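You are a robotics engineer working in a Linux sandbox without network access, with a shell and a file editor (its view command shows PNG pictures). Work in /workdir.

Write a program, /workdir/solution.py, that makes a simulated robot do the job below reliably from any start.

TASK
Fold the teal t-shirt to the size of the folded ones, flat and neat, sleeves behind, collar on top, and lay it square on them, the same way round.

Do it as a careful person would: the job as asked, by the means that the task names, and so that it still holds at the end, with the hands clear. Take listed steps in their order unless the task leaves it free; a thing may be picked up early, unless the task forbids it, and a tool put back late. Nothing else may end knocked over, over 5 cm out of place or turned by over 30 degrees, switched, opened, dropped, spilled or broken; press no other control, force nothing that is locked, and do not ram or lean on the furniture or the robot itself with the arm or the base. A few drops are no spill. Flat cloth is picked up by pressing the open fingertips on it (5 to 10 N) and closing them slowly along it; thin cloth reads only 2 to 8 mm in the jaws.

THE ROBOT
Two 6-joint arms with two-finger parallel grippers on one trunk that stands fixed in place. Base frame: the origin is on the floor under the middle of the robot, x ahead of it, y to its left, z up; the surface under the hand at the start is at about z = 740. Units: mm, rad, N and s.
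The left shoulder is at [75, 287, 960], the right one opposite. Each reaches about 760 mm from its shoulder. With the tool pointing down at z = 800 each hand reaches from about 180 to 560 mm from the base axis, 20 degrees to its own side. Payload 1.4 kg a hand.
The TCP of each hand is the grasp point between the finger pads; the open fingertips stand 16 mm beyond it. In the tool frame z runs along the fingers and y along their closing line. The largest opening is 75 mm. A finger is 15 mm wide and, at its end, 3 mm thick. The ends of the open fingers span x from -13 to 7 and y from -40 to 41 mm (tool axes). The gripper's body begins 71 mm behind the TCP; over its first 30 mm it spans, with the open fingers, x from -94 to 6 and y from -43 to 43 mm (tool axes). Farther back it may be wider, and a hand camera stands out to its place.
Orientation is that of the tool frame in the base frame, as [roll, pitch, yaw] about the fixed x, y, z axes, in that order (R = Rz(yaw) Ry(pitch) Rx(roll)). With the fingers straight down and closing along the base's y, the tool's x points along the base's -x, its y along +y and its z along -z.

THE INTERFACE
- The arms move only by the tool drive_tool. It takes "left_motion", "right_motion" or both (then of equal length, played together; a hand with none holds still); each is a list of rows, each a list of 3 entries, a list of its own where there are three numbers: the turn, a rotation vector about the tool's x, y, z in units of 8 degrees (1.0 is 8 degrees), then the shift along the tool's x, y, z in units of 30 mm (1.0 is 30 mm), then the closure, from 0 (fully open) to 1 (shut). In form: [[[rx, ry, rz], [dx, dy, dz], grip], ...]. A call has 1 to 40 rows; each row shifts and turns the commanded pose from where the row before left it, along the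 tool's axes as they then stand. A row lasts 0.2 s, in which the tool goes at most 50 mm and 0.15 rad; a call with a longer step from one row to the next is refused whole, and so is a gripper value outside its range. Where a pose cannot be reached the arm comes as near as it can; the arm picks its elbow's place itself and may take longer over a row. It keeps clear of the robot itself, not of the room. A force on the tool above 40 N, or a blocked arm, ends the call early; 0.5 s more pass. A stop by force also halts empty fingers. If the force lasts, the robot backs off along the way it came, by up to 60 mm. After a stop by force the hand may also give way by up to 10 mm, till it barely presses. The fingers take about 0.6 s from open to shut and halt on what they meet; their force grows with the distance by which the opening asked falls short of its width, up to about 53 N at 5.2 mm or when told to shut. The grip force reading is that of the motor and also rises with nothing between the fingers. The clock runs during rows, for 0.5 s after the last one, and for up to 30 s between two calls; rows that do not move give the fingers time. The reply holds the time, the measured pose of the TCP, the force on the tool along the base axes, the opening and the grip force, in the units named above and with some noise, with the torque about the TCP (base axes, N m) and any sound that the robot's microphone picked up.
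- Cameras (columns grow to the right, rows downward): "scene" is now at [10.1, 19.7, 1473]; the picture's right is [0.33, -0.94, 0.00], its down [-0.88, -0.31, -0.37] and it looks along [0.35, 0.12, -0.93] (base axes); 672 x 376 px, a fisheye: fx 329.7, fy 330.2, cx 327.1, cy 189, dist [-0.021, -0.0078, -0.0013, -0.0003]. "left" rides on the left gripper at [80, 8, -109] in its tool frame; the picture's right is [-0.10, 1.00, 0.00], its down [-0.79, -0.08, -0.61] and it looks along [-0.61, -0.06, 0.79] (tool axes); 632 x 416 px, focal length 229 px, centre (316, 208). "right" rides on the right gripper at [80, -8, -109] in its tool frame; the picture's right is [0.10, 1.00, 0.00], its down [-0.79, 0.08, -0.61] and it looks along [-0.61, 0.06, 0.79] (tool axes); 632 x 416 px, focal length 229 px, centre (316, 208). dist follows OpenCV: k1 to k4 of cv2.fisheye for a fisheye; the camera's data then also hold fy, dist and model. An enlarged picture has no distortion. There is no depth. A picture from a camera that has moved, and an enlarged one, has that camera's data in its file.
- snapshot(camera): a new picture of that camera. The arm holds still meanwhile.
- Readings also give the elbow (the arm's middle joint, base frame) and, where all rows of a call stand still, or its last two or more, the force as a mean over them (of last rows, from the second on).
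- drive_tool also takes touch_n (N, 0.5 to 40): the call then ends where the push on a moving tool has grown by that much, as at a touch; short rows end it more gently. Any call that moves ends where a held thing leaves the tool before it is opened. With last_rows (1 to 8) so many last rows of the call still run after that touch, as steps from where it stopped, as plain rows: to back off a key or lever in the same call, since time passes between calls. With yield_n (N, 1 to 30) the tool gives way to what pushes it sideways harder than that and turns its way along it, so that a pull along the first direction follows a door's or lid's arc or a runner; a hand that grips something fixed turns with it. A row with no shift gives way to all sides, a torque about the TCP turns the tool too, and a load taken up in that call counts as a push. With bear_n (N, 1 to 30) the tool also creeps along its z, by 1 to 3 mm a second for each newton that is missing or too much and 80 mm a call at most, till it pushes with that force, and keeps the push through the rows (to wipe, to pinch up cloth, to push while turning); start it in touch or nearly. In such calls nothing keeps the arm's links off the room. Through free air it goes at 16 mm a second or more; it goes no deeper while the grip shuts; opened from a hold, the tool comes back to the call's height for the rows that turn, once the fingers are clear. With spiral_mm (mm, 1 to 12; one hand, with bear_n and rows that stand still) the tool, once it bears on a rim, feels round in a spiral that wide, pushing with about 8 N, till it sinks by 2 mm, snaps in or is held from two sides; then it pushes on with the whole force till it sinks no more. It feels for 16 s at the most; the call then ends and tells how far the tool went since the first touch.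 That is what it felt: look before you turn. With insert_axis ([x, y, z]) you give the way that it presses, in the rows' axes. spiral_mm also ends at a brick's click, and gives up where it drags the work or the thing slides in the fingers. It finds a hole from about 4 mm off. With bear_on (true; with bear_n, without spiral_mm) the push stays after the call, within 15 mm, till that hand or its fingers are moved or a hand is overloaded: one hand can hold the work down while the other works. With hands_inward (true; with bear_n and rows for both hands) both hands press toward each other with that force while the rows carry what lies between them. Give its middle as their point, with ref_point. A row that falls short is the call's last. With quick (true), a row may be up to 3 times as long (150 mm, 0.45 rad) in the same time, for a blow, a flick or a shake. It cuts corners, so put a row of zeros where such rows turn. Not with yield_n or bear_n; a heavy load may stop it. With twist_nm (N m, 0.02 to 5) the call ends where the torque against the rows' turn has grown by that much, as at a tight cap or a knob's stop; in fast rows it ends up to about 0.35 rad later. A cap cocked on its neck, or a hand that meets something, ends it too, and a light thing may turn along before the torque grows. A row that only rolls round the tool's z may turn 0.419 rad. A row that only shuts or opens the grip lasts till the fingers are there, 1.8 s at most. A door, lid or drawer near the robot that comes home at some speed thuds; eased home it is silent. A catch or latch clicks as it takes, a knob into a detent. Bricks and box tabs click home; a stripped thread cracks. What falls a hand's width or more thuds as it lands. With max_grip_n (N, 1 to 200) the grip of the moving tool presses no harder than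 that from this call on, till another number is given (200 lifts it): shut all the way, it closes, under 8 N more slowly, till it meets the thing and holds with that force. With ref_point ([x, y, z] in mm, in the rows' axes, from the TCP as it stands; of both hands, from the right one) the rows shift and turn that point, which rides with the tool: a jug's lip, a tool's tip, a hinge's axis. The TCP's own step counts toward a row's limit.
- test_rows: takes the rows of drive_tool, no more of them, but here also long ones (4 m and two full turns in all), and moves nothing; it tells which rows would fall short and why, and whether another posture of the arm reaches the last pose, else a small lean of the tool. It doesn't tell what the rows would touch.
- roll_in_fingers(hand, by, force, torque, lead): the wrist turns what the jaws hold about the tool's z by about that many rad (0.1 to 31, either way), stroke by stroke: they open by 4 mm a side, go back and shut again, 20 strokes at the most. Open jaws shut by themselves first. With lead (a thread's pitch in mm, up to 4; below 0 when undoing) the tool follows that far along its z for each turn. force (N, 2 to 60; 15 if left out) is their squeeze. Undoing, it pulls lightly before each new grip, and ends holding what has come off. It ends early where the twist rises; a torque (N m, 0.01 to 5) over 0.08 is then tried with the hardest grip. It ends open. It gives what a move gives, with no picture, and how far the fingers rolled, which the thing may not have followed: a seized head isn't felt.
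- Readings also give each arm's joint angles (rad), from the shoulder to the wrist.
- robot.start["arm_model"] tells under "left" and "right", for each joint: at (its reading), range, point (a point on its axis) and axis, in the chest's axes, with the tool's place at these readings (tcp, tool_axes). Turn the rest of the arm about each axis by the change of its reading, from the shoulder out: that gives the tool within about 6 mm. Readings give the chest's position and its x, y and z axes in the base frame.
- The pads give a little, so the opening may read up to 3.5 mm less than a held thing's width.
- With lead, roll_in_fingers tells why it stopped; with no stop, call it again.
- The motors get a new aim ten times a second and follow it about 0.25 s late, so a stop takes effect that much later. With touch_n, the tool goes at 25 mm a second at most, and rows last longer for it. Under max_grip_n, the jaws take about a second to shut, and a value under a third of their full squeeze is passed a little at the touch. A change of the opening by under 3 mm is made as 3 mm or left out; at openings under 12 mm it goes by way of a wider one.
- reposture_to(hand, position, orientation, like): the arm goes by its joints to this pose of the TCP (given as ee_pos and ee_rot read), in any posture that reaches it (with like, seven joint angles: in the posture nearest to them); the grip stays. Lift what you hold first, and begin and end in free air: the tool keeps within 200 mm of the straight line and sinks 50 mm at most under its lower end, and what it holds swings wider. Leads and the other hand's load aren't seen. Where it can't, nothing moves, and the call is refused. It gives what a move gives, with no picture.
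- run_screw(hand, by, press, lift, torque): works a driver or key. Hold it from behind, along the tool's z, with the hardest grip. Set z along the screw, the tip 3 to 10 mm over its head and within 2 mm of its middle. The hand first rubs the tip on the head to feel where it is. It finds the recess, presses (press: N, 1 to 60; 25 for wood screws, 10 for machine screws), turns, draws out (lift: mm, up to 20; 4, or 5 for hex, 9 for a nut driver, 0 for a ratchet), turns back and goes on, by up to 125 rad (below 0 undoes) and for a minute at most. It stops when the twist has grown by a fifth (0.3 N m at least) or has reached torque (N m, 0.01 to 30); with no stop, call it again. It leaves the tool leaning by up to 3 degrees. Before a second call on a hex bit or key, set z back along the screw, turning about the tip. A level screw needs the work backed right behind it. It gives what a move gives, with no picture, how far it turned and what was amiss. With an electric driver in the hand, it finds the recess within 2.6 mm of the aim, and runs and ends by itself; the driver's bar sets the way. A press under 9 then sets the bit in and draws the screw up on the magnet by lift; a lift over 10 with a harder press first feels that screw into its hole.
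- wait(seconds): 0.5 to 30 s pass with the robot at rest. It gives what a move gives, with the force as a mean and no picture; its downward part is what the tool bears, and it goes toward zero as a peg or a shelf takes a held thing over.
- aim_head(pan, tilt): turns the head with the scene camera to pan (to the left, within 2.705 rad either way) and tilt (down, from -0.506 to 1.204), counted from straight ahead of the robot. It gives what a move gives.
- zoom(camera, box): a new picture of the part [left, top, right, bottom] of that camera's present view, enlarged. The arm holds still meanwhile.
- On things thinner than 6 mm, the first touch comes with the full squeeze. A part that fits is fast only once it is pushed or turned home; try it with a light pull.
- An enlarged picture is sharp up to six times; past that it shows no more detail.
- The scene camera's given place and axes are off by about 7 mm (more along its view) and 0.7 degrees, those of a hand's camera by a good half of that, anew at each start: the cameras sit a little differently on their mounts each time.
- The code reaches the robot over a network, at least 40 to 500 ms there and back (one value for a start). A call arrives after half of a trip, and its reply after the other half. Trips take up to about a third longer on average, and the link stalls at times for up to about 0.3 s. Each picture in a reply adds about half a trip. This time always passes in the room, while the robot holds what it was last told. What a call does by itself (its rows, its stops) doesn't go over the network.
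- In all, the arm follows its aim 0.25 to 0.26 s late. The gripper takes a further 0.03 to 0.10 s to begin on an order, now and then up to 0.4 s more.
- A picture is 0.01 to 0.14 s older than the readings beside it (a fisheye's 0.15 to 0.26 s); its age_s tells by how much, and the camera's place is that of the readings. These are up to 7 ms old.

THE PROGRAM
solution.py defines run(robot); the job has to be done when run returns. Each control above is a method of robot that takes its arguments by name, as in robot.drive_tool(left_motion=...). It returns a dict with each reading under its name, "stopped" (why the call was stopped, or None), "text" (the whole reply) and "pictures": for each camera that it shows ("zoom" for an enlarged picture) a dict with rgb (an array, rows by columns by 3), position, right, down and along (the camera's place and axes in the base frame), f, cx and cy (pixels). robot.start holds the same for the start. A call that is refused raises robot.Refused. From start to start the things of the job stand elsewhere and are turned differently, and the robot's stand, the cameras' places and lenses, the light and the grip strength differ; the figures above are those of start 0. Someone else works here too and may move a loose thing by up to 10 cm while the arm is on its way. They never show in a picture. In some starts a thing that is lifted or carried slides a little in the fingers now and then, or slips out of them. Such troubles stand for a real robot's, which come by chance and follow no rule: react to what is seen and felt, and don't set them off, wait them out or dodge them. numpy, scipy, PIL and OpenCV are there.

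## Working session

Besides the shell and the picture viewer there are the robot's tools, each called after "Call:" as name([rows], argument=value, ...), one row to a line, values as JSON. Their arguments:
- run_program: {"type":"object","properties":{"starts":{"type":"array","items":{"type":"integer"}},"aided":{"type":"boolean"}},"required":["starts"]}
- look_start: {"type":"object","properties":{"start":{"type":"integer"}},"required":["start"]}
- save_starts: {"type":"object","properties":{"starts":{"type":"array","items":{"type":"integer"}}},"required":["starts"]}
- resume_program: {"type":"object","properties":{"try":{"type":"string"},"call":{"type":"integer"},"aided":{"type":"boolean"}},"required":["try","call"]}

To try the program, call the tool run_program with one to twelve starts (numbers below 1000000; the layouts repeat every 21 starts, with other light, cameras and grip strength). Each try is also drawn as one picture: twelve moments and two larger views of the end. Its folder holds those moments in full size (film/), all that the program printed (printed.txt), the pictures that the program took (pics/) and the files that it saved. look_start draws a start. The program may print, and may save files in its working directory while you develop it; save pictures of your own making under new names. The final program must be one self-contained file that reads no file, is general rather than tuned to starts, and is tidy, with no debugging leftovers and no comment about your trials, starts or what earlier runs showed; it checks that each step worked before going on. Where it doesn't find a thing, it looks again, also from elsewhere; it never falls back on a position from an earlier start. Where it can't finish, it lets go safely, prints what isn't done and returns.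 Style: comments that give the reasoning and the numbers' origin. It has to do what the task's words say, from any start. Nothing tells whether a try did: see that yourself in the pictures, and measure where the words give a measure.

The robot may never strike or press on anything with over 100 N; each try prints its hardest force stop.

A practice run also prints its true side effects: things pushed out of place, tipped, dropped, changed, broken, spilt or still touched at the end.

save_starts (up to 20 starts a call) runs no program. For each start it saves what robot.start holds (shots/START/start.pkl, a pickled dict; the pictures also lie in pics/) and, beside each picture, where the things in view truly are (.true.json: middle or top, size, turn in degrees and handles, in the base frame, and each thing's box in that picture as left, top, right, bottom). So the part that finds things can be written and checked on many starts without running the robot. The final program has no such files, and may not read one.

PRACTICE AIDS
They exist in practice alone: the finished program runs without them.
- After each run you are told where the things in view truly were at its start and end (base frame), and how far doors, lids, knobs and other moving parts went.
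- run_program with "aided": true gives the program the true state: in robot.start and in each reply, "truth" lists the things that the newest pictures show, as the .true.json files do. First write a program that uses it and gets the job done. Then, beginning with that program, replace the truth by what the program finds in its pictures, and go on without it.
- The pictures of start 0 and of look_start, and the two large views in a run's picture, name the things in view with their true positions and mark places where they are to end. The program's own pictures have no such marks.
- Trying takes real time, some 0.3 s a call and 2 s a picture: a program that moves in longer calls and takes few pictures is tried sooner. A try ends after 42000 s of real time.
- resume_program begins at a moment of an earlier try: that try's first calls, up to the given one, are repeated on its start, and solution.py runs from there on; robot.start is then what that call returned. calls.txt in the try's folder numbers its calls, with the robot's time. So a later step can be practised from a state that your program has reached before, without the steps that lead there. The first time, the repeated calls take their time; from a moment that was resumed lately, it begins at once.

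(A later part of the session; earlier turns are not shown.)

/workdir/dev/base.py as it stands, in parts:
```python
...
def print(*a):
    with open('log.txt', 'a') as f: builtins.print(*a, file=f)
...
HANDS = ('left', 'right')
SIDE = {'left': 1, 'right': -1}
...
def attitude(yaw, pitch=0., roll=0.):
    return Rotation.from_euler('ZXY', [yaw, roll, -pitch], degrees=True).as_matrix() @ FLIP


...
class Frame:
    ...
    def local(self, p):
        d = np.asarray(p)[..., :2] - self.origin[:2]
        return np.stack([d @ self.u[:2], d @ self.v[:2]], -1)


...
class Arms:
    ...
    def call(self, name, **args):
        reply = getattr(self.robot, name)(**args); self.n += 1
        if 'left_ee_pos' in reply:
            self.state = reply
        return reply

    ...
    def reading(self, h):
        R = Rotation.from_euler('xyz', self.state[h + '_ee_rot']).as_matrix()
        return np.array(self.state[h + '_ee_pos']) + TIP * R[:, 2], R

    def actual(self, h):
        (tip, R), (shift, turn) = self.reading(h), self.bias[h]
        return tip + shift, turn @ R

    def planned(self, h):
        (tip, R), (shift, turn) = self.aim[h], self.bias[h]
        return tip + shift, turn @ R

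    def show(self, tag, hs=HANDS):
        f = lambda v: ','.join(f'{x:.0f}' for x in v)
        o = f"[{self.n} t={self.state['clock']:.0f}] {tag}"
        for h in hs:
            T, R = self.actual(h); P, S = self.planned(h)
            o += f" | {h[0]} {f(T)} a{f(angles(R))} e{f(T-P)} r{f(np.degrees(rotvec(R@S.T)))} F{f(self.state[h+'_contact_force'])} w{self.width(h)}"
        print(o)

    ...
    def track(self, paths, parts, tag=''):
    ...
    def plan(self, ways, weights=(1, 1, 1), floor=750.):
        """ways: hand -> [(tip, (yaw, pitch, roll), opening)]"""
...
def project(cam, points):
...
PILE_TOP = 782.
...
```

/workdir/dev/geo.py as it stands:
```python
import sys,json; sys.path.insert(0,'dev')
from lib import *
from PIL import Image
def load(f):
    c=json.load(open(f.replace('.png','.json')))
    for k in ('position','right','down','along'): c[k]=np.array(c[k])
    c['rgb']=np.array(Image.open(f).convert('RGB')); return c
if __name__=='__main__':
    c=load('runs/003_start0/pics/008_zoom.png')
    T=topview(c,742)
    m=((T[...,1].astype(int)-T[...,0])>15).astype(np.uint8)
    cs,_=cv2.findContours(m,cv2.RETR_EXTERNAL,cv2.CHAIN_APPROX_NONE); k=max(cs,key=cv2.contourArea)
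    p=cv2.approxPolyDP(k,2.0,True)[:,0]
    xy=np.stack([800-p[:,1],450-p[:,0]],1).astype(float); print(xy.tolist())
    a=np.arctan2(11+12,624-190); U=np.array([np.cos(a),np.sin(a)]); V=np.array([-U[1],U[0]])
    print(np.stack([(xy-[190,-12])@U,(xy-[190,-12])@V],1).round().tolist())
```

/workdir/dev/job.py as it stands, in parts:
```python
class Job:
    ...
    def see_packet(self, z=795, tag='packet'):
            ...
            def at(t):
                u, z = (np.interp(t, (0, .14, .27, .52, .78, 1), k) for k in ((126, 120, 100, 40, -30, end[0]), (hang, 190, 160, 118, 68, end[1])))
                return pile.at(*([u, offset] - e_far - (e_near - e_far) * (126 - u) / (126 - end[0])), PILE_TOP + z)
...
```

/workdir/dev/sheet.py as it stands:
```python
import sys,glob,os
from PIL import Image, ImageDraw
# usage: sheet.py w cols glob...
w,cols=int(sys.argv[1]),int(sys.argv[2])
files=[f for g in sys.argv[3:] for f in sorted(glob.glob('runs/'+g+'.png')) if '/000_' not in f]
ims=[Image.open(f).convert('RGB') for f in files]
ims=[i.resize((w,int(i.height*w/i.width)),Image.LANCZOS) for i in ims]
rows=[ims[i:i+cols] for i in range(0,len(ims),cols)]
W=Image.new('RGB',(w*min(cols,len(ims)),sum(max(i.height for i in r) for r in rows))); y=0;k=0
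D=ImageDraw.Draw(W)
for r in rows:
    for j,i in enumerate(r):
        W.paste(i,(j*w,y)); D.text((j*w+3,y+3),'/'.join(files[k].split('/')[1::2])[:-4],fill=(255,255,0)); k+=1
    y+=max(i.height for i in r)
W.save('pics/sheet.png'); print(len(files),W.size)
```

```bash
cd /workdir; python3 dev/stage.py 032 6 1.0 packet 795 '(150,150)'; for d in runs/032_*; do echo "== $d $(grep VAR $d/log.txt)"; grep -E "^  strip|apart|^  laid|^  packet" $d/log.txt | cut -c1-160; grep -A1 -E "^  packet" $d/log.txt | grep TRUE | cut -c1-260; done; tail -4 runs/032_start583/log.txt | cut -c1-300
```

```text
(598, 1794, 3)
== runs/032_start504 VAR (15, 30)
  strip [180.1  22.1   0. ] 0.9 u -9 429 v -86:86 -89:87 -87:87 -86:85 -80:85 sun [[299.7  -3.6]]
  apart 132 offset 5
  laid top 114.0 bottom -110.0 far [-102.  122.] mid [-106.  111.] near [-102.    4.] sun []
  laid top 115.0 bottom -106.0 far [-63. 166.] mid [-63. 149.] near [-47. 113.] sun [[-12.  43.]]
  packet top 116.0 bottom -121.0 far [-62. 182.] mid [-64. 181.] near [-52. 146.] sun [[-10.  39.]]
  TRUE white [ 348. -334.] 8 yellow (array([12.1,  7.4]), 5) teal [-13.2  42.3] neck [106.3  37.6] own [ 81. 110.] [ 45. -26.] [66. 48.] [80. 79.] corners [-105.  125.] [-115.  -43.] [ 89. -63.] [ 64. 168.] top 821.0 open 0.31
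== runs/032_start511 VAR (15, 30)
  strip [269.4 -13.    0. ] -2.9 u -4 436 v -84:82 -86:87 -87:86 -86:86 -85:82 sun [[305.2   3.6]]
  apart 130 offset 2
  laid top 111.0 bottom -96.0 far [-105.   99.] mid [-103.  101.] near [-101.   75.] sun []
  laid top 111.0 bottom -92.0 far [-88. 128.] mid [-86. 121.] near [-85.  86.] sun [[-8.  9.]]
  packet top 111.0 bottom -115.0 far [-88. 128.] mid [-86. 121.] near [-86.  98.] sun [[-7. 10.]]
  TRUE white [ 458. -290.] -13 yellow None teal [-28.6  70.4] neck [ 72.3 109.1] own [ 66. 152.] [43. 40.] [ 10. 110.] [46. 90.] corners [-137.  122.] [-111.  -39.] [91. -0.] [ 36. 198.] top 819.0 open 0.29
== runs/032_start517 VAR (15, 30)
  strip [207.5 -18.4   0. ] -2.1 u -5 425 v -96:89 -87:90 -83:83 -85:84 -82:83 sun [[292.6  -3.7]]
  apart 119 offset 1
  laid top 117.0 bottom -95.0 far [-92.  95.] mid [-89.  92.] near [-88.   8.] sun []
  laid top 117.0 bottom -100.0 far [-53. 130.] mid [-52. 128.] near [-45. 105.] sun [[ 6. 29.]]
  packet top 115.0 bottom -107.0 far [-53. 130.] mid [-52. 126.] near [-48. 123.] sun [[ 8. 30.]]
  TRUE white [ 340. -255.] 13 yellow (array([11.7, 10.6]), 9) teal [ 1.4 41.7] neck [119.2  36.1] own [106.  84.] [53. 17.] [55. 54.] [71. 22.] corners [-76. 129.] [-98. -32.] [111. -53.] [124. 120.] top 824.0 open 0.27
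== runs/032_start526 VAR (25, 38)
  strip [191.8 -32.4   0. ] 2.8 u -2 431 v -84:79 -88:90 -91:92 -95:94 -98:92 sun [[298.    6.5]]
  apart 129 offset 3
  laid top 124.0 bottom -88.0 far [-102.   91.] mid [-96.  97.] near [-82.  51.] sun []
  laid top 133.0 bottom -91.0 far [-92. 117.] mid [-85. 114.] near [-68.  89.] sun [[6. 8.]]
  packet top 134.0 bottom -96.0 far [-91. 118.] mid [-84. 116.] near [-73.  97.] sun [[7. 9.]]
  TRUE white [ 346. -288.] -7 yellow (array([ 9.3, -1.9]), -9) teal [ 1.4 13.3] neck [109.7  25.6] own [111.  69.] [ 61. -12.] [52. 28.] [77.  3.] corners [-94. -65.] [ 95. -93.] [101. 105.] [-92.  83.] top 825.0 open 0.27
== runs/032_start534 VAR (25, 38)
  strip [251.  -19.4   0. ] 0.5 u -7 433 v -89:86 -86:88 -87:84 -85:86 -84:87 sun [[303.8   2.4]]
  apart 125 offset 4
  laid top 115.0 bottom -102.0 far [-96. 107.] mid [-93. 108.] near [-90.  47.] sun [[10. -8.]]
  laid top 118.0 bottom -102.0 far [-73. 131.] mid [-68. 126.] near [-66.  96.] sun [[11. 15.]]
  packet top 116.0 bottom -117.0 far [-72. 131.] mid [-68. 127.] near [-68. 110.] sun [[12. 15.]]
  TRUE white [ 481. -329.] -13 yellow None teal [-39.1 129.5] neck [ 83.5 136.3] own [  8. 176.] [ 55. 101.] [  2. 164.] [ 57. 133.] corners [-158.  185.] [-109.   26.] [90. 49.] [ 43. 244.] top 815.0 open 0.29
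== runs/032_start544 VAR (25, 38)
  strip [216.8  19.5   0. ] 0.3 u -22 429 v -78:84 -90:87 -93:88 -88:90 -83:91 sun [[288.8  -3.1]]
  apart 129 offset 2
  laid top 126.0 bottom -91.0 far [-123.   82.] mid [-114.   62.] near [-111.   33.] sun [[ -4. -38.]]
  laid top 123.0 bottom -92.0 far [-93. 130.] mid [-82. 130.] near [-70. 108.] sun [[-8.  9.]]
  packet top 121.0 bottom -104.0 far [-94. 130.] mid [-82. 130.] near [-75. 121.] sun [[-9. 11.]]
  TRUE white [ 336. -304.] 6 yellow (array([12.8,  6.7]), 4) teal [-2.  19.3] neck [102.3   7.3] own [118.  80.] [ 93. -48.] [44. 45.] [39. 28.] corners [-81. 112.] [-103.  -55.] [ 89. -88.] [ 88. 122.] top 819.0 open 0.28
== runs/032_start548 VAR (35, 35)
  strip [206.9  26.5   0. ] -1.6 u -9 428 v -89:85 -89:91 -94:92 -94:93 -77:95 sun [[295.1   6. ]]
  apart 141 offset 3
  laid top 130.0 bottom -97.0 far [-111.  121.] mid [-110.  108.] near [-96.  65.] sun [[14. -3.]]
  laid top 127.0 bottom -101.0 far [-106.  124.] mid [-105.  119.] near [-86.  84.] sun [[14. 10.]]
  packet top 127.0 bottom -108.0 far [-106.  124.] mid [-105.  119.] near [-88. 104.] sun [[16. 10.]]
  TRUE white [ 356. -328.] -4 yellow (array([10. , -0.3]), -7) teal [-2.3  3.9] neck [123.    4.6] own [52.  7.] [ 48. -98.] [73. -7.] [78. -6.] corners [-102.  -75.] [116. -72.] [100. 112.] [-102.   95.] top 817.0 open 0.32
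== runs/032_start550 VAR (35, 35)
  strip [216.3 -24.7   0. ] -1.0 u -7 450 v -103:99 -98:103 -89:89 -86:86 -85:80 sun [[310.5   2.8]]
  apart 127 offset 3
  laid top 124.0 bottom -103.0 far [-88.  94.] mid [-90.  87.] near [-86.  53.] sun [[ -9. -13.]]
  laid top 113.0 bottom -102.0 far [-81. 107.] mid [-80. 102.] near [-71.  72.] sun [[-15.   3.]]
  packet top 113.0 bottom -114.0 far [-81. 107.] mid [-81. 103.] near [-77.  97.] sun [[-13.   2.]]
  TRUE white [ 412. -275.] -3 yellow (array([10. ,  0.5]), -6) teal [-18.6  10. ] neck [87.1 19.6] own [75. 68.] [ 82. -30.] [20. 24.] [ 10. -48.] corners [-104.   85.] [-96. -72.] [ 77. -69.] [94. 89.] top 826.0 open 0.25
== runs/032_start561 VAR (35, 35)
  strip [200.4   7.    0. ] 2.9 u -9 440 v -107:100 -93:98 -93:93 -90:89 -87:86 sun [[307.1   1.8]]
  apart 141 offset 5
  laid top 129.0 bottom -96.0 far [-115.  106.] mid [-116.   82.] near [-112.   47.] sun [[ 14. -39.]]
  laid top 130.0 bottom -101.0 far [-104.  139.] mid [-100.  125.] near [-83.  90.] sun [[ 9. -3.]]
  packet top 130.0 bottom -111.0 far [-104.  138.] mid [-99. 124.] near [-86. 118.] sun [[10. -1.]]
  TRUE white [ 358. -312.] 7 yellow (array([12. ,  7.6]), 5) teal [ 4.3 10.6] neck [114.6 -18.1] own [106.  97.] [ 79. -72.] [57.  2.] [94. 33.] corners [-102.  -68.] [100. -96.] [108. 118.] [-79. 102.] top 821.0 open 0.31
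== runs/032_start578 VAR (38,)
  strip [204.8 -42.8   0. ] 2.8 u -6 426 v -76:49 -82:90 -87:90 -93:90 -97:86 sun [[296.1  -9. ]]
  apart 126 offset 4
  laid top 128.0 bottom -96.0 far [-108.   83.] mid [-108.   78.] near [-97.  56.] sun [[ 12. -34.]]
  packet top 126.0 bottom -108.0 far [-107.   81.] mid [-108.   76.] near [-104.   77.] sun [[ 15. -36.]]
  TRUE white [ 344. -327.] -5 yellow (array([10.1, -1.1]), -7) teal [ -2.5 -17.3] neck [118.6 -12.7] own [54.  7.] [48. -8.] [84. 25.] [ 50. -55.] corners [-103.  -94.] [ 104. -115.] [102.  75.] [-92.  65.] top 821.0 open 0.28
== runs/032_start583 VAR (38,)
== runs/032_start585 VAR (38,)
  strip [197.   32.9   0. ] -1.2 u -10 430 v -89:86 -86:89 -89:89 -89:88 -84:89 sun [[300.7   5.2]]
  apart 126 offset 3
  laid top 122.0 bottom -93.0 far [-104.  106.] mid [-105.   96.] near [-88.  80.] sun [[ 11. -12.]]
  packet top 122.0 bottom -103.0 far [-104.  107.] mid [-105.   97.] near [-95.  83.] sun [[ 12. -10.]]
  TRUE white [ 341. -321.] -6 yellow (array([ 9.3, -2. ]), -8) teal [-3.4 -6.4] neck [116.3  -5.9] own [78. 25.] [ 60. -66.] [59. 24.] [ 58. -19.] corners [-97. -91.] [110. -94.] [100. 103.] [-98.  77.] top 820.0 open 0.29
[49 t=113] drag | l 583,212,807 a4,15,-11 e-1,-37,-7 r0,1,1 F-2,-1,-1 w3.0 | r 242,269,810 a-3,7,38 e2,-41,-4 r0,-1,1 F-1,-3,-0 w2.3
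    ! right hand out of reach, approached as far as the arm can: row 8 (row 8: the arm would meet the other arm; short by 3.0 mm and 0.0 rad)
TROUBLE a move was cut short drag
real 871 [1.8, 2.8, 2.4, 3.1]
```

View /workdir/pics/sheet.png

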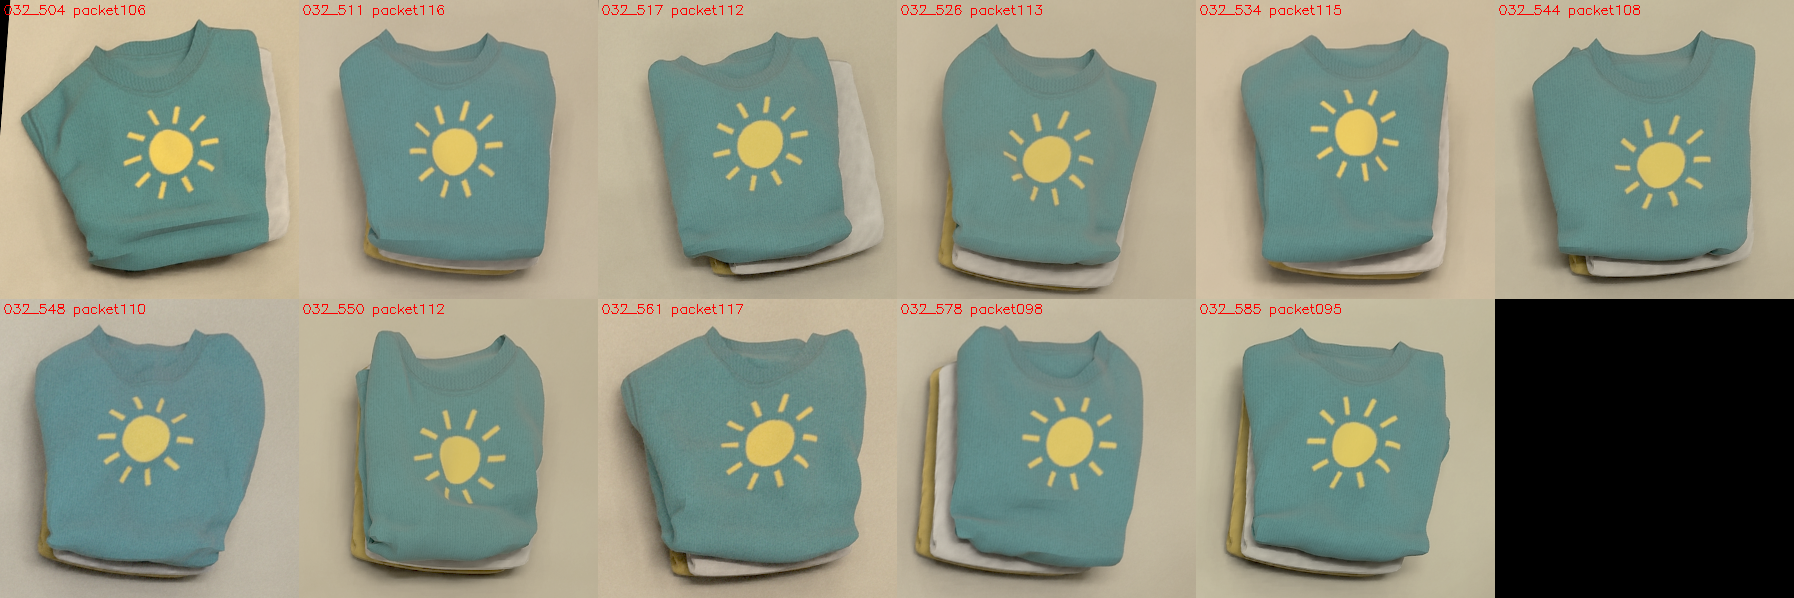

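```bash
cd /workdir; python3 dev/stage.py 032 8 0.75 strip,laid:0 770 '(240,140)'; ls runs/032_start561/film; grep -E "\] (up|far|laid)" runs/032_start561/log.txt | cut -c1-60
```

```text
(1077, 1672, 3)
00_0s.png
01_16s.png
02_33s.png
03_53s.png
04_72s.png
05_89s.png
06_110s.png
07_131s.png
08_154s.png
09_185s.png
10_207s.png
11_230s.png
[74 t=167] up | l 401,90,1000 a-87,67,28 e-2,-4,-10 r2,2,1 F
[76 t=174] far | l 480,-234,1008 a-84,67,30 e3,-4,-17 r2,0,0
[79 t=181] laid | l 265,-261,813 a-82,70,11 e7,-3,-3 r-0,-2,
[83 t=190] far | l 466,-228,995 a-84,65,28 e3,-2,-30 r3,2,1 
[86 t=197] laid | l 259,-226,808 a-82,69,10 e3,0,-12 r2,-1,0
```

View /workdir/pics/sheet.png

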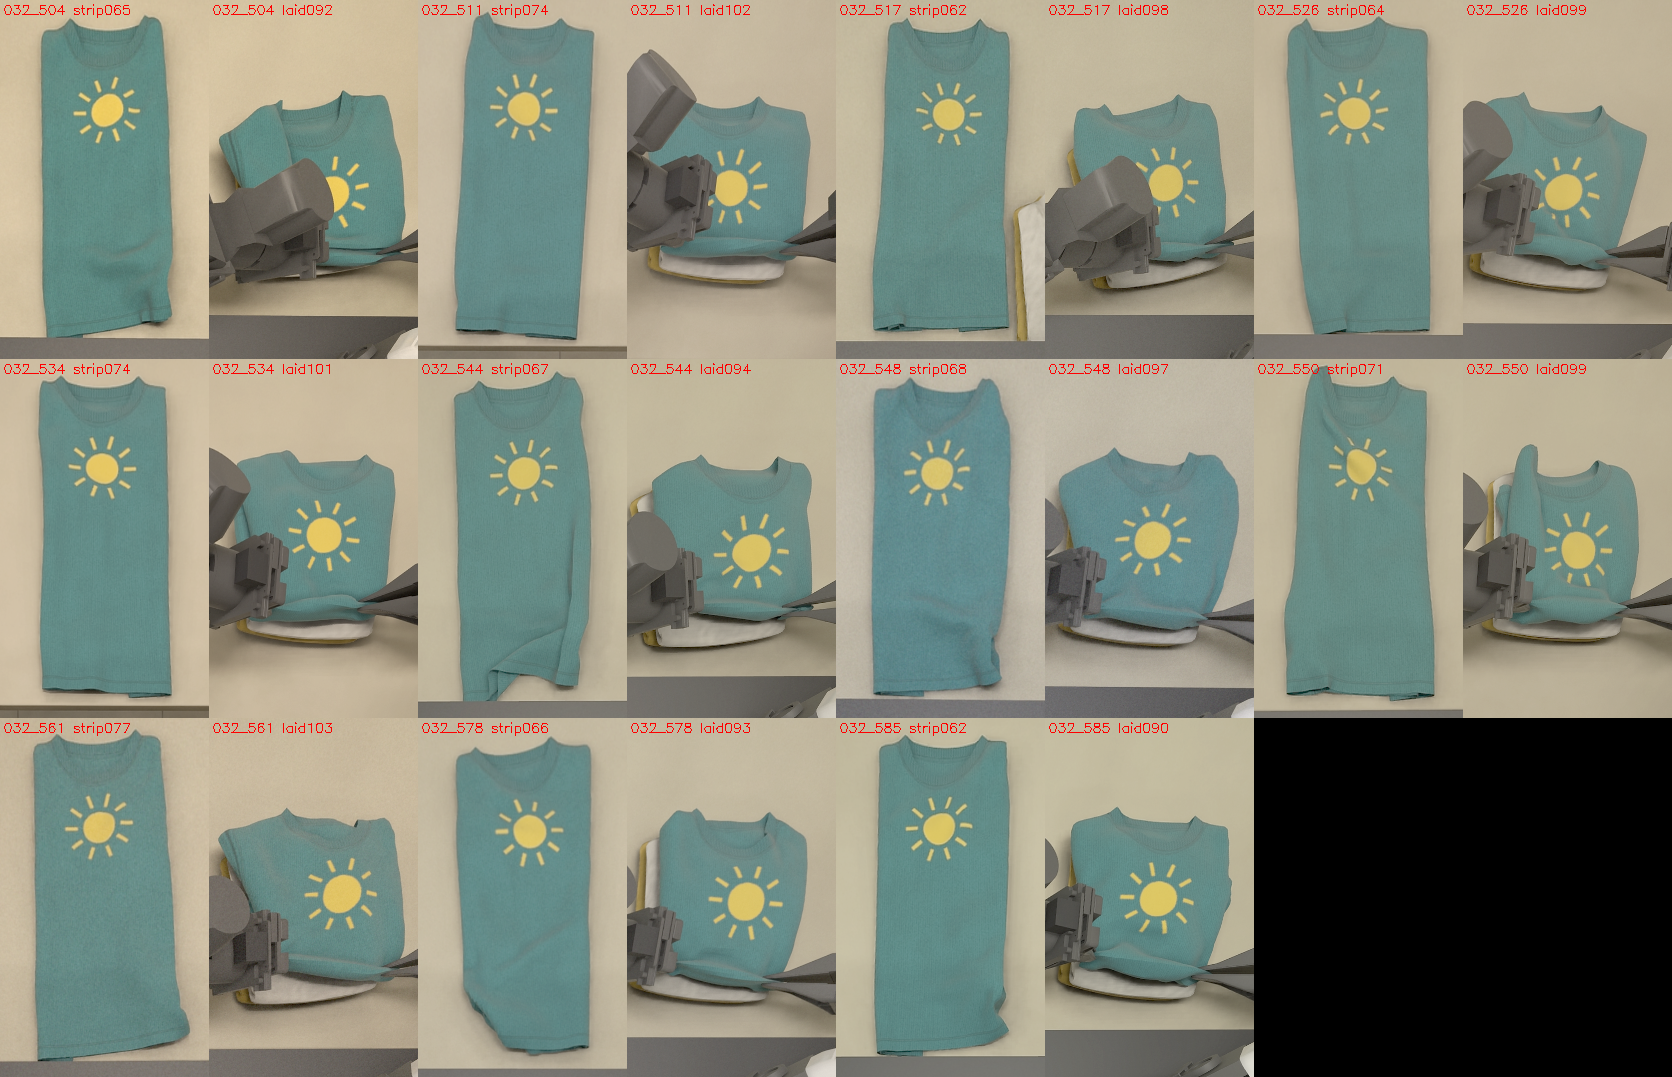

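View /workdir/runs/032_start561/film.png

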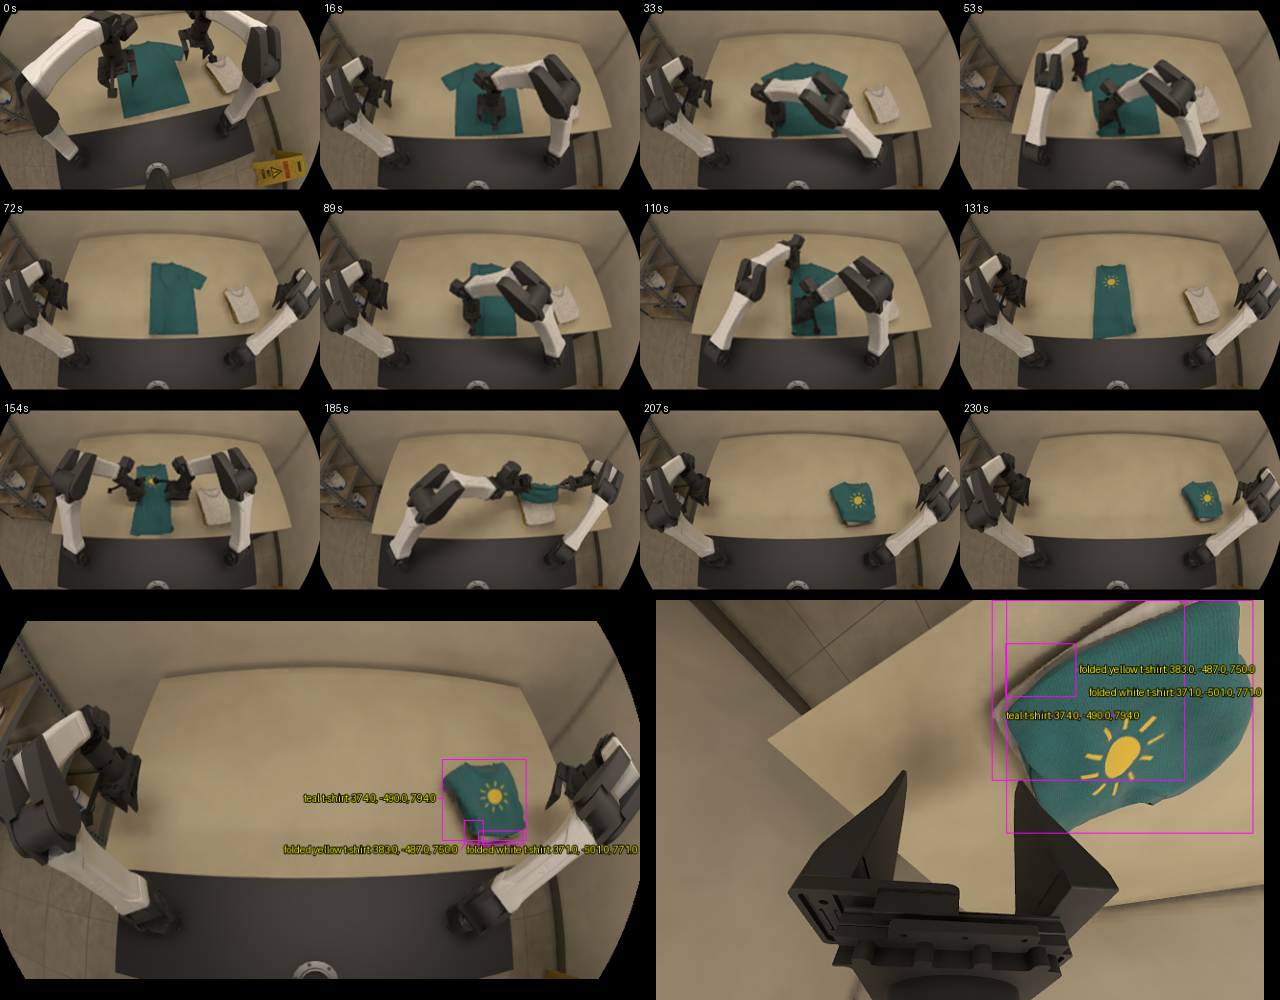

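```bash
cd /workdir; sed -n '/^  strip/,/GAIN/p' runs/032_start561/log.txt | cut -c1-220; sed -n 70,78p runs/032_start561/calls.txt | cut -c1-150
cat > dev/resume.py <<'E'


def restore(robot, folder, n):
    import re
    j = Job(robot); a = j.arms
    log = open(f'/workdir/runs/{folder}/log.txt').read()
    line = re.search(rf'\[{n} t=\d+\] PINCH.*', log); before = log[:line.start()]
    for h in HANDS:
        m = re.search(rf'\| {h[0]} ([-\d,]+) a([-\d,]+)', line.group(0))
        tip, R = a.reading(h)
        a.bias[h] = (np.array(eval(m[1])) - tip, attitude(*eval(m[2])) @ R.T); a.opening[h] = 0.
    m = re.findall(r'  pile \[(.*?)\] (\S+)', before)[-1]
    j.pile = Frame([float(x) for x in m[0].split()], float(m[1]))
    j.scene = a.call('snapshot', camera='scene')['pictures']['scene']
    return j


def view(j, tag):
    a = j.arms; print('PIC', tag); a.show(tag)
    mid = (a.actual('left')[0] + a.actual('right')[0]) / 2
    uv = project(j.scene, [mid + (x, y, z) for x in (-70, 70) for y in (-150, 150) for z in (10, -250)])
    a.call('zoom', camera='scene', box=[int(k) for k in (*np.maximum(uv.min(0), 0), *np.minimum(uv.max(0), [671, 375]))])
E
cat > dev/x11.py <<'E'


def run(robot):
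    j = restore(robot, '032_start561', 73); a = j.arms; pile = j.pile
    p0 = {h: a.planned(h)[0] for h in HANDS}; half = np.linalg.norm(p0['left'] - p0['right']) / 2; mid = (p0['left'] + p0['right']) / 2
    lean = {'left': 34, 'right': -15}
    def paths(steps):
        return a.plan({h: [(Frame(c, angle).at(0, SIDE[h] * gap, c[2]), (angle - 90, lean[h] + SIDE[h] * gain, tilt), 0) for c, angle, gap, gain, tilt in steps] for h in HANDS}, weights=(1, 1, .1))
    top = np.array([480, 0, 1040.])
    a.track(paths([(mid + (top - mid) * [t * t, t * t, t], 3, half + 3 * t, 0, 20 * t) for t in np.linspace(0, 1, 20)[1:]]), 1); view(j, 'g0')
    a.track(paths([(top, 3, half + 3, 35 * t, 20) for t in np.linspace(0, 1, 8)[1:]]), 1); view(j, 'g35')
    a.track(paths([(top, 3, half + 3 + 8 * t, 35, 20) for t in np.linspace(0, 1, 4)[1:]]), 1); view(j, 'spread')
    a.track(paths([(top + [0, -250 * t, 0], 3 + 25 * t, half + 3, 35, 20) for t in np.linspace(0, 1, 24)[1:]]), 2); view(j, 'side')
    a.call('snapshot', camera='left'); a.call('snapshot', camera='right')
E
cat dev/mk.sh; cat dev/base.py dev/job.py dev/resume.py dev/x11.py > solution.py
```

```text
  strip [200.4   7.    0. ] 2.9 u -9 440 v -107:100 -93:98 -93:93 -90:89 -87:86 sun [[307.1   1.8]]
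   reg d[-10.7  12.9   7.5] r[1.9 1.4 1.9] miss 0.46 n173 sd[3.7 1.7 1.7][0.6 0.5 0.9] sun[ 0.3 -1.3]
   reg d[ 1.5 -6.7  5.9] r[ 1.4 -4.  -3. ] miss 0.14 n184 sd[2.1 2.  3.3][1.2 0.8 0.3] sun[ 0.1 -0. ]
   landed left [ 3.  -1.5 11.3] [-87.7  35.8   0.6] [-87.1  34.    0. ]
   landed right [-1.5  5.7  1.2] [-86.4 -15.8   0.6] [-87.1 -15.    0. ]
[73 t=163] PINCH | l 405,81,758 a-88,37,2 e0,0,0 r0,0,0 F-2,1,11 w4.5 | r 408,-33,747 a-86,-19,2 e0,0,0 r0,0,0 F3,-1,10 w5.4
   crept [ 4.  -7.1 -0.7] [ 4.6 11.3 -1.4]
  apart 141 offset 5
   track up [ -1.7  -4.3 -10. ] [ -1.9   4.8 -11.1]
[74 t=167] up | l 401,90,1000 a-87,67,28 e-2,-4,-10 r2,2,1 F-1,0,-2 w4.5 | r 408,-41,999 a-87,-47,27 e-2,5,-11 r-3,2,-1 F0,0,-2 w5.1
   track carry [ -1.7   0.3 -10.2] [-0.8  0.2  4.8]
   track carry [ 5.6 -1.3 -2.4] [-1.4  1.2  9. ]
[76 t=174] far | l 480,-234,1008 a-84,67,30 e3,-4,-17 r2,0,0 F-3,4,-0 w4.5 | r 491,-371,1019 a-84,-42,43 e-3,4,6 r-4,3,-1 F-3,4,-1 w5.1
   track down [ -1.7   2.  -11.9] [-0.3 -1.1  6.6]
   track down [ 3.5 -0.3 10.2] [-1.3 -4.1 12.1]
[79 t=181] laid | l 265,-261,813 a-82,70,11 e7,-3,-3 r-0,-2,1 F1,0,5 w4.2 | r 278,-397,811 a-83,-51,9 e-6,-1,26 r-0,3,-2 F-1,-2,9 w4.8
  GAIN 35
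70 153.1 s drive_tool
71 154.0 s drive_tool
72 155.9 s drive_tool
73 163.2 s drive_tool
74 167.3 s drive_tool
75 170.8 s drive_tool
76 174.3 s drive_tool
77 177.5 s drive_tool
78 180.6 s drive_tool
#!/bin/bash
cd /workdir; cat dev/base.py dev/job.py "$@" > solution.py; python3 -m py_compile solution.py
```

Call:
resume_program(try="032_start561", call=73, aided=true)

```text
start 561: the program ran to its end; ended at 179 s after 12 calls; force stops 0; side effects: guest pile was pushed out of place; guest tee is still touched; picture: runs/033_start561/film.png
truly, at the start (base frame, mm): teal t-shirt middle [465.0, -51.0, 742.0], its own corners (two of the hem, then the upper outer ends) [[241.0, -227.0, 742.0], [227.0, 105.0, 742.0], [568.0, 206.0, 743.0], [591.0, -298.0, 743.0]], the middle of its top edge [668.0, -42.0, 742.0], 100% lying open; folded white t-shirt middle [362.0, -482.0, 771.0], turned -77.0 degrees; folded yellow t-shirt middle [373.0, -470.0, 750.0], turned -80.0 degrees
truly, at the end (base frame, mm): teal t-shirt middle [491.0, -260.0, 938.0], its own corners (two of the hem, then the upper outer ends) [[471.0, -180.0, 817.0], [533.0, -295.0, 855.0], [464.0, -260.0, 883.0], [459.0, -271.0, 838.0]], the middle of its top edge [530.0, -260.0, 831.0], 10% lying open; folded white t-shirt middle [358.0, -312.0, 771.0], turned -83.0 degrees; folded yellow t-shirt middle [369.0, -303.0, 750.0], turned -85.0 degrees
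```

```bash
cd /workdir; cat runs/033_start561/log.txt | cut -c1-200; python3 dev/sheet.py 560 3 'runs/033_start561/pics/*zoom.png' 'runs/033_start561/pics/01*left.png' 'runs/033_start561/pics/01*right.png'
```

```text
   track  [ 0.8 -5.5 -8.5] [ 0.   7.5 -8.1]
PIC g0
[2 t=168] g0 | l 478,55,1031 a-87,32,19 e1,-6,-9 r2,1,1 F-2,2,-2 w4.5 | r 483,-53,1032 a-87,-12,19 e0,8,-8 r-3,1,-1 F-4,-2,-2 w5.1
   track  [ -1.3   4.3 -10.9] [-1.2 -3.5 -6.6]
PIC g35
[4 t=170] g35 | l 476,65,1029 a-87,64,18 e-1,-0,-18 r4,2,2 F2,0,1 w4.5 | r 482,-64,1033 a-87,-45,17 e-1,3,-13 r-5,3,-2 F-0,0,1 w5.1
   track  [ 2.  -3.4  0.3] [ 0.7  4.1 -1.5]
PIC spread
[6 t=172] spread | l 478,65,1040 a-87,66,19 e2,-3,-14 r3,1,1 F-0,-1,-2 w4.5 | r 484,-64,1038 a-87,-46,18 e-0,6,-12 r-4,2,-1 F-5,0,-1 w5.1
   track  [-3.5 -1.2 -8.5] [-0.2  1.2  4.8]
   track  [ 2.6 -2.4 -1.7] [-4.3  1.3  5.4]
PIC side
[9 t=178] side | l 454,-199,1038 a-63,67,21 e1,-6,-17 r2,0,-1 F-3,4,-1 w4.2 | r 504,-302,1045 a-69,-36,53 e-5,6,2 r-4,3,-1 F-0,0,1 w5.1
Traceback (most recent call last):
    fh = fp.fileno()
         ^^^^^^^^^
AttributeError: '_idat' object has no attribute 'fileno'

During handling of the above exception, another exception occurred:

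Traceback (most recent call last):
  File "/workdir/dev/sheet.py", line 15, in <module>
    W.save('pics/sheet.png'); print(len(files),W.size)
    ~~~~~~^^^^^^^^^^^^^^^^^^
ValueError: cannot write empty image
```

View /workdir/pics/sheet.png

```bash
cd /workdir; cat dev/sheet.py; ls runs/033_start561/pics | grep png
```

```text
import sys,glob,os
from PIL import Image, ImageDraw
# usage: sheet.py w cols glob...
w,cols=int(sys.argv[1]),int(sys.argv[2])
files=[f for g in sys.argv[3:] for f in sorted(glob.glob('runs/'+g+'.png')) if '/000_' not in f]
ims=[Image.open(f).convert('RGB') for f in files]
ims=[i.resize((w,int(i.height*w/i.width)),Image.LANCZOS) for i in ims]
rows=[ims[i:i+cols] for i in range(0,len(ims),cols)]
W=Image.new('RGB',(w*min(cols,len(ims)),sum(max(i.height for i in r) for r in rows))); y=0;k=0
D=ImageDraw.Draw(W)
for r in rows:
    for j,i in enumerate(r):
        W.paste(i,(j*w,y)); D.text((j*w+3,y+3),'/'.join(files[k].split('/')[1::2])[:-4],fill=(255,255,0)); k+=1
    y+=max(i.height for i in r)
W.save('pics/sheet.png'); print(len(files),W.size)
097_scene.png
099_zoom.png
101_zoom.png
103_zoom.png
107_zoom.png
108_left.png
109_right.png
```

```bash
cd /workdir; python3 dev/sheet.py 560 3 '033_start561/pics/*zoom' '033_start561/pics/1*left' '033_start561/pics/1*right'
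```

```text
6 (1680, 1120)
```

View /workdir/pics/sheet.png

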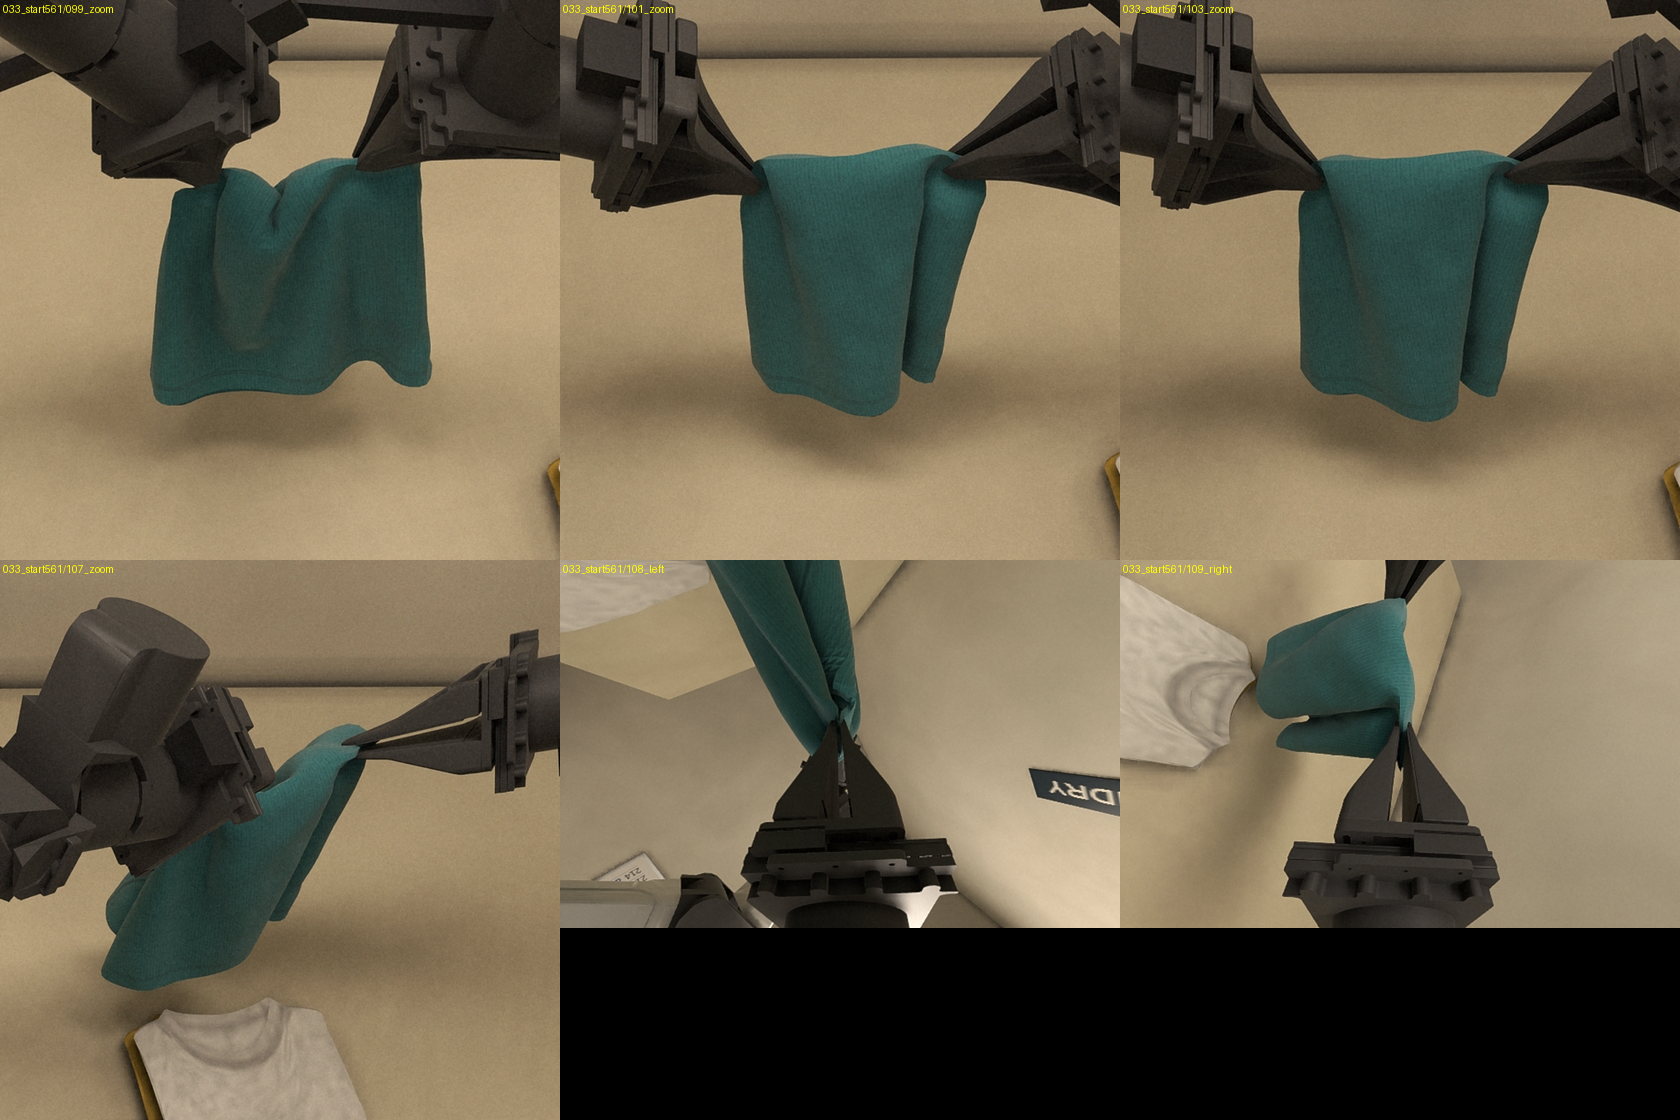

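```bash
cd /workdir
cat >> dev/resume.py <<'E'


def inside(j, tag):
    a = j.arms
    T = {t['name']: t for t in (lambda T: T['things'] if isinstance(T, dict) else T)(a.call('snapshot', camera='scene')['truth'])}['teal t-shirt']
    L, R = a.actual('left')[0], a.actual('right')[0]; mid = (L + R) / 2
    f = Frame(mid, np.degrees(np.arctan2(R[0] - L[0], L[1] - R[1])))
    g = lambda p: np.array([*f.local(np.array(p)), p[2] - mid[2]]).round()
    print('IN', tag, 'neck', g(T['neck']), 'hem', *map(g, T['own_corners'][:2]), 'sleeves', *map(g, T['own_corners'][2:]))
E
cat > dev/x11.py <<'E'


def run(robot):
    j = restore(robot, '032_start561', 73); a = j.arms; pile = j.pile
    p0 = {h: a.planned(h)[0] for h in HANDS}; half = np.linalg.norm(p0['left'] - p0['right']) / 2; mid = (p0['left'] + p0['right']) / 2
    lean = {'left': 34, 'right': -15}; gain = 18; apart = 68
    def paths(steps):
        return a.plan({h: [(Frame(c, angle).at(0, SIDE[h] * gap, c[2]), (angle - 90, lean[h] + SIDE[h] * gain, tilt), 0) for c, angle, gap, gain, tilt in steps] for h in HANDS}, weights=(1, 1, .1))
    inside(j, 'pinched')
    top = np.array([*mid[:2], 1060.])
    up = paths([(mid + (top - mid) * t, 3, np.interp(t, (0, .3), (half, apart)), np.interp(t, (.1, .4), (0, gain)), 25 * t) for t in np.linspace(0, 1, 21)[1:]])
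    a.track({h: up[h][:10] for h in HANDS}, 1); inside(j, 'half')
    a.track({h: up[h][10:] for h in HANDS}, 1); inside(j, 'up'); view(j, 'up')
    far = pile.at(122, 5, 1050)
    a.track(paths([(top + (far - top) * t, 3 + (pile.angle - 3) * t, apart, gain, 25) for t in np.linspace(0, 1, 28)[1:]]), 2); inside(j, 'far'); view(j, 'far')
    def at(t):
        u, z = (np.interp(t, (0, .25, .35, .55, .78, 1), k) for k in ((122, 120, 100, 40, -30, -88), (268, 185, 160, 118, 72, 34)))
        return pile.at(u, 5, PILE_TOP + z)
    down = paths([(at(t), pile.angle, apart, gain, np.interp(t, (.4, .9), (25, 15))) for t in np.linspace(0, 1, 29)[1:]])
    a.track({h: down[h][:14] for h in HANDS}, 1); inside(j, 'mid'); view(j, 'mid')
    a.track({h: down[h][14:] for h in HANDS}, 1); inside(j, 'laid'); j.see_packet(795, 'laid')
E
cat dev/base.py dev/job.py dev/resume.py dev/x11.py > solution.py
```

```text
(no output)
```

Call:
resume_program(try="032_start561", call=73, aided=true)

```text
start 561: the program ran to its end; ended at 186 s after 17 calls; force stops 0; side effects: guest pile was pushed out of place; guest tee is still touched; picture: runs/034_start561/film.png
truly, at the start (base frame, mm): teal t-shirt middle [465.0, -51.0, 742.0], its own corners (two of the hem, then the upper outer ends) [[241.0, -227.0, 742.0], [227.0, 105.0, 742.0], [568.0, 206.0, 743.0], [591.0, -298.0, 743.0]], the middle of its top edge [668.0, -42.0, 742.0], 100% lying open; folded white t-shirt middle [362.0, -482.0, 771.0], turned -77.0 degrees; folded yellow t-shirt middle [373.0, -470.0, 750.0], turned -80.0 degrees
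truly, at the end (base frame, mm): teal t-shirt middle [371.0, -333.0, 795.0], its own corners (two of the hem, then the upper outer ends) [[459.0, -207.0, 776.0], [451.0, -400.0, 780.0], [417.0, -317.0, 805.0], [476.0, -294.0, 779.0]], the middle of its top edge [482.0, -355.0, 771.0], 31% lying open; folded white t-shirt middle [358.0, -312.0, 771.0], turned -83.0 degrees; folded yellow t-shirt middle [369.0, -303.0, 750.0], turned -85.0 degrees
```

```bash
cd /workdir; grep -E "^IN|laid" runs/034_start561/log.txt | cut -c1-200; python3 dev/sheet.py 420 4 '034_start561/pics/*zoom'
```

```text
IN pinched neck [212.  -8. -10.] hem [-169.   76.  -10.] [-161.  -67.  -10.] sleeves [123.  55.  -8.] [114. -70. -12.]
IN half neck [ 125.  -32. -152.] hem [ -75.   53. -152.] [ -79.  -80. -152.] sleeves [  49.   45. -130.] [   1.  -47. -153.]
IN up neck [  45.  -17. -212.] hem [  21.   85. -210.] [  10.  -58. -188.] sleeves [  -1.   11. -157.] [ -26.  -17. -192.]
IN far neck [  44.  -45. -208.] hem [  15.   80. -228.] [  19.  -83. -182.] sleeves [  -1.   -2. -154.] [  -9.    5. -215.]
IN mid neck [ 105.  -41. -169.] hem [  66.   93. -168.] [  59.  -75. -161.] sleeves [  65.   -1. -123.] [  71.    8. -169.]
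IN laid neck [206. -36. -53.] hem [192. 114. -48.] [172. -79. -44.] sleeves [143.   7. -19.] [203.  26. -45.]
PIC laid
  laid top 134.0 bottom -86.0 far [-124.  104.] mid [-123.   99.] near [-127.    0.] sun []
4 (1680, 420)
```

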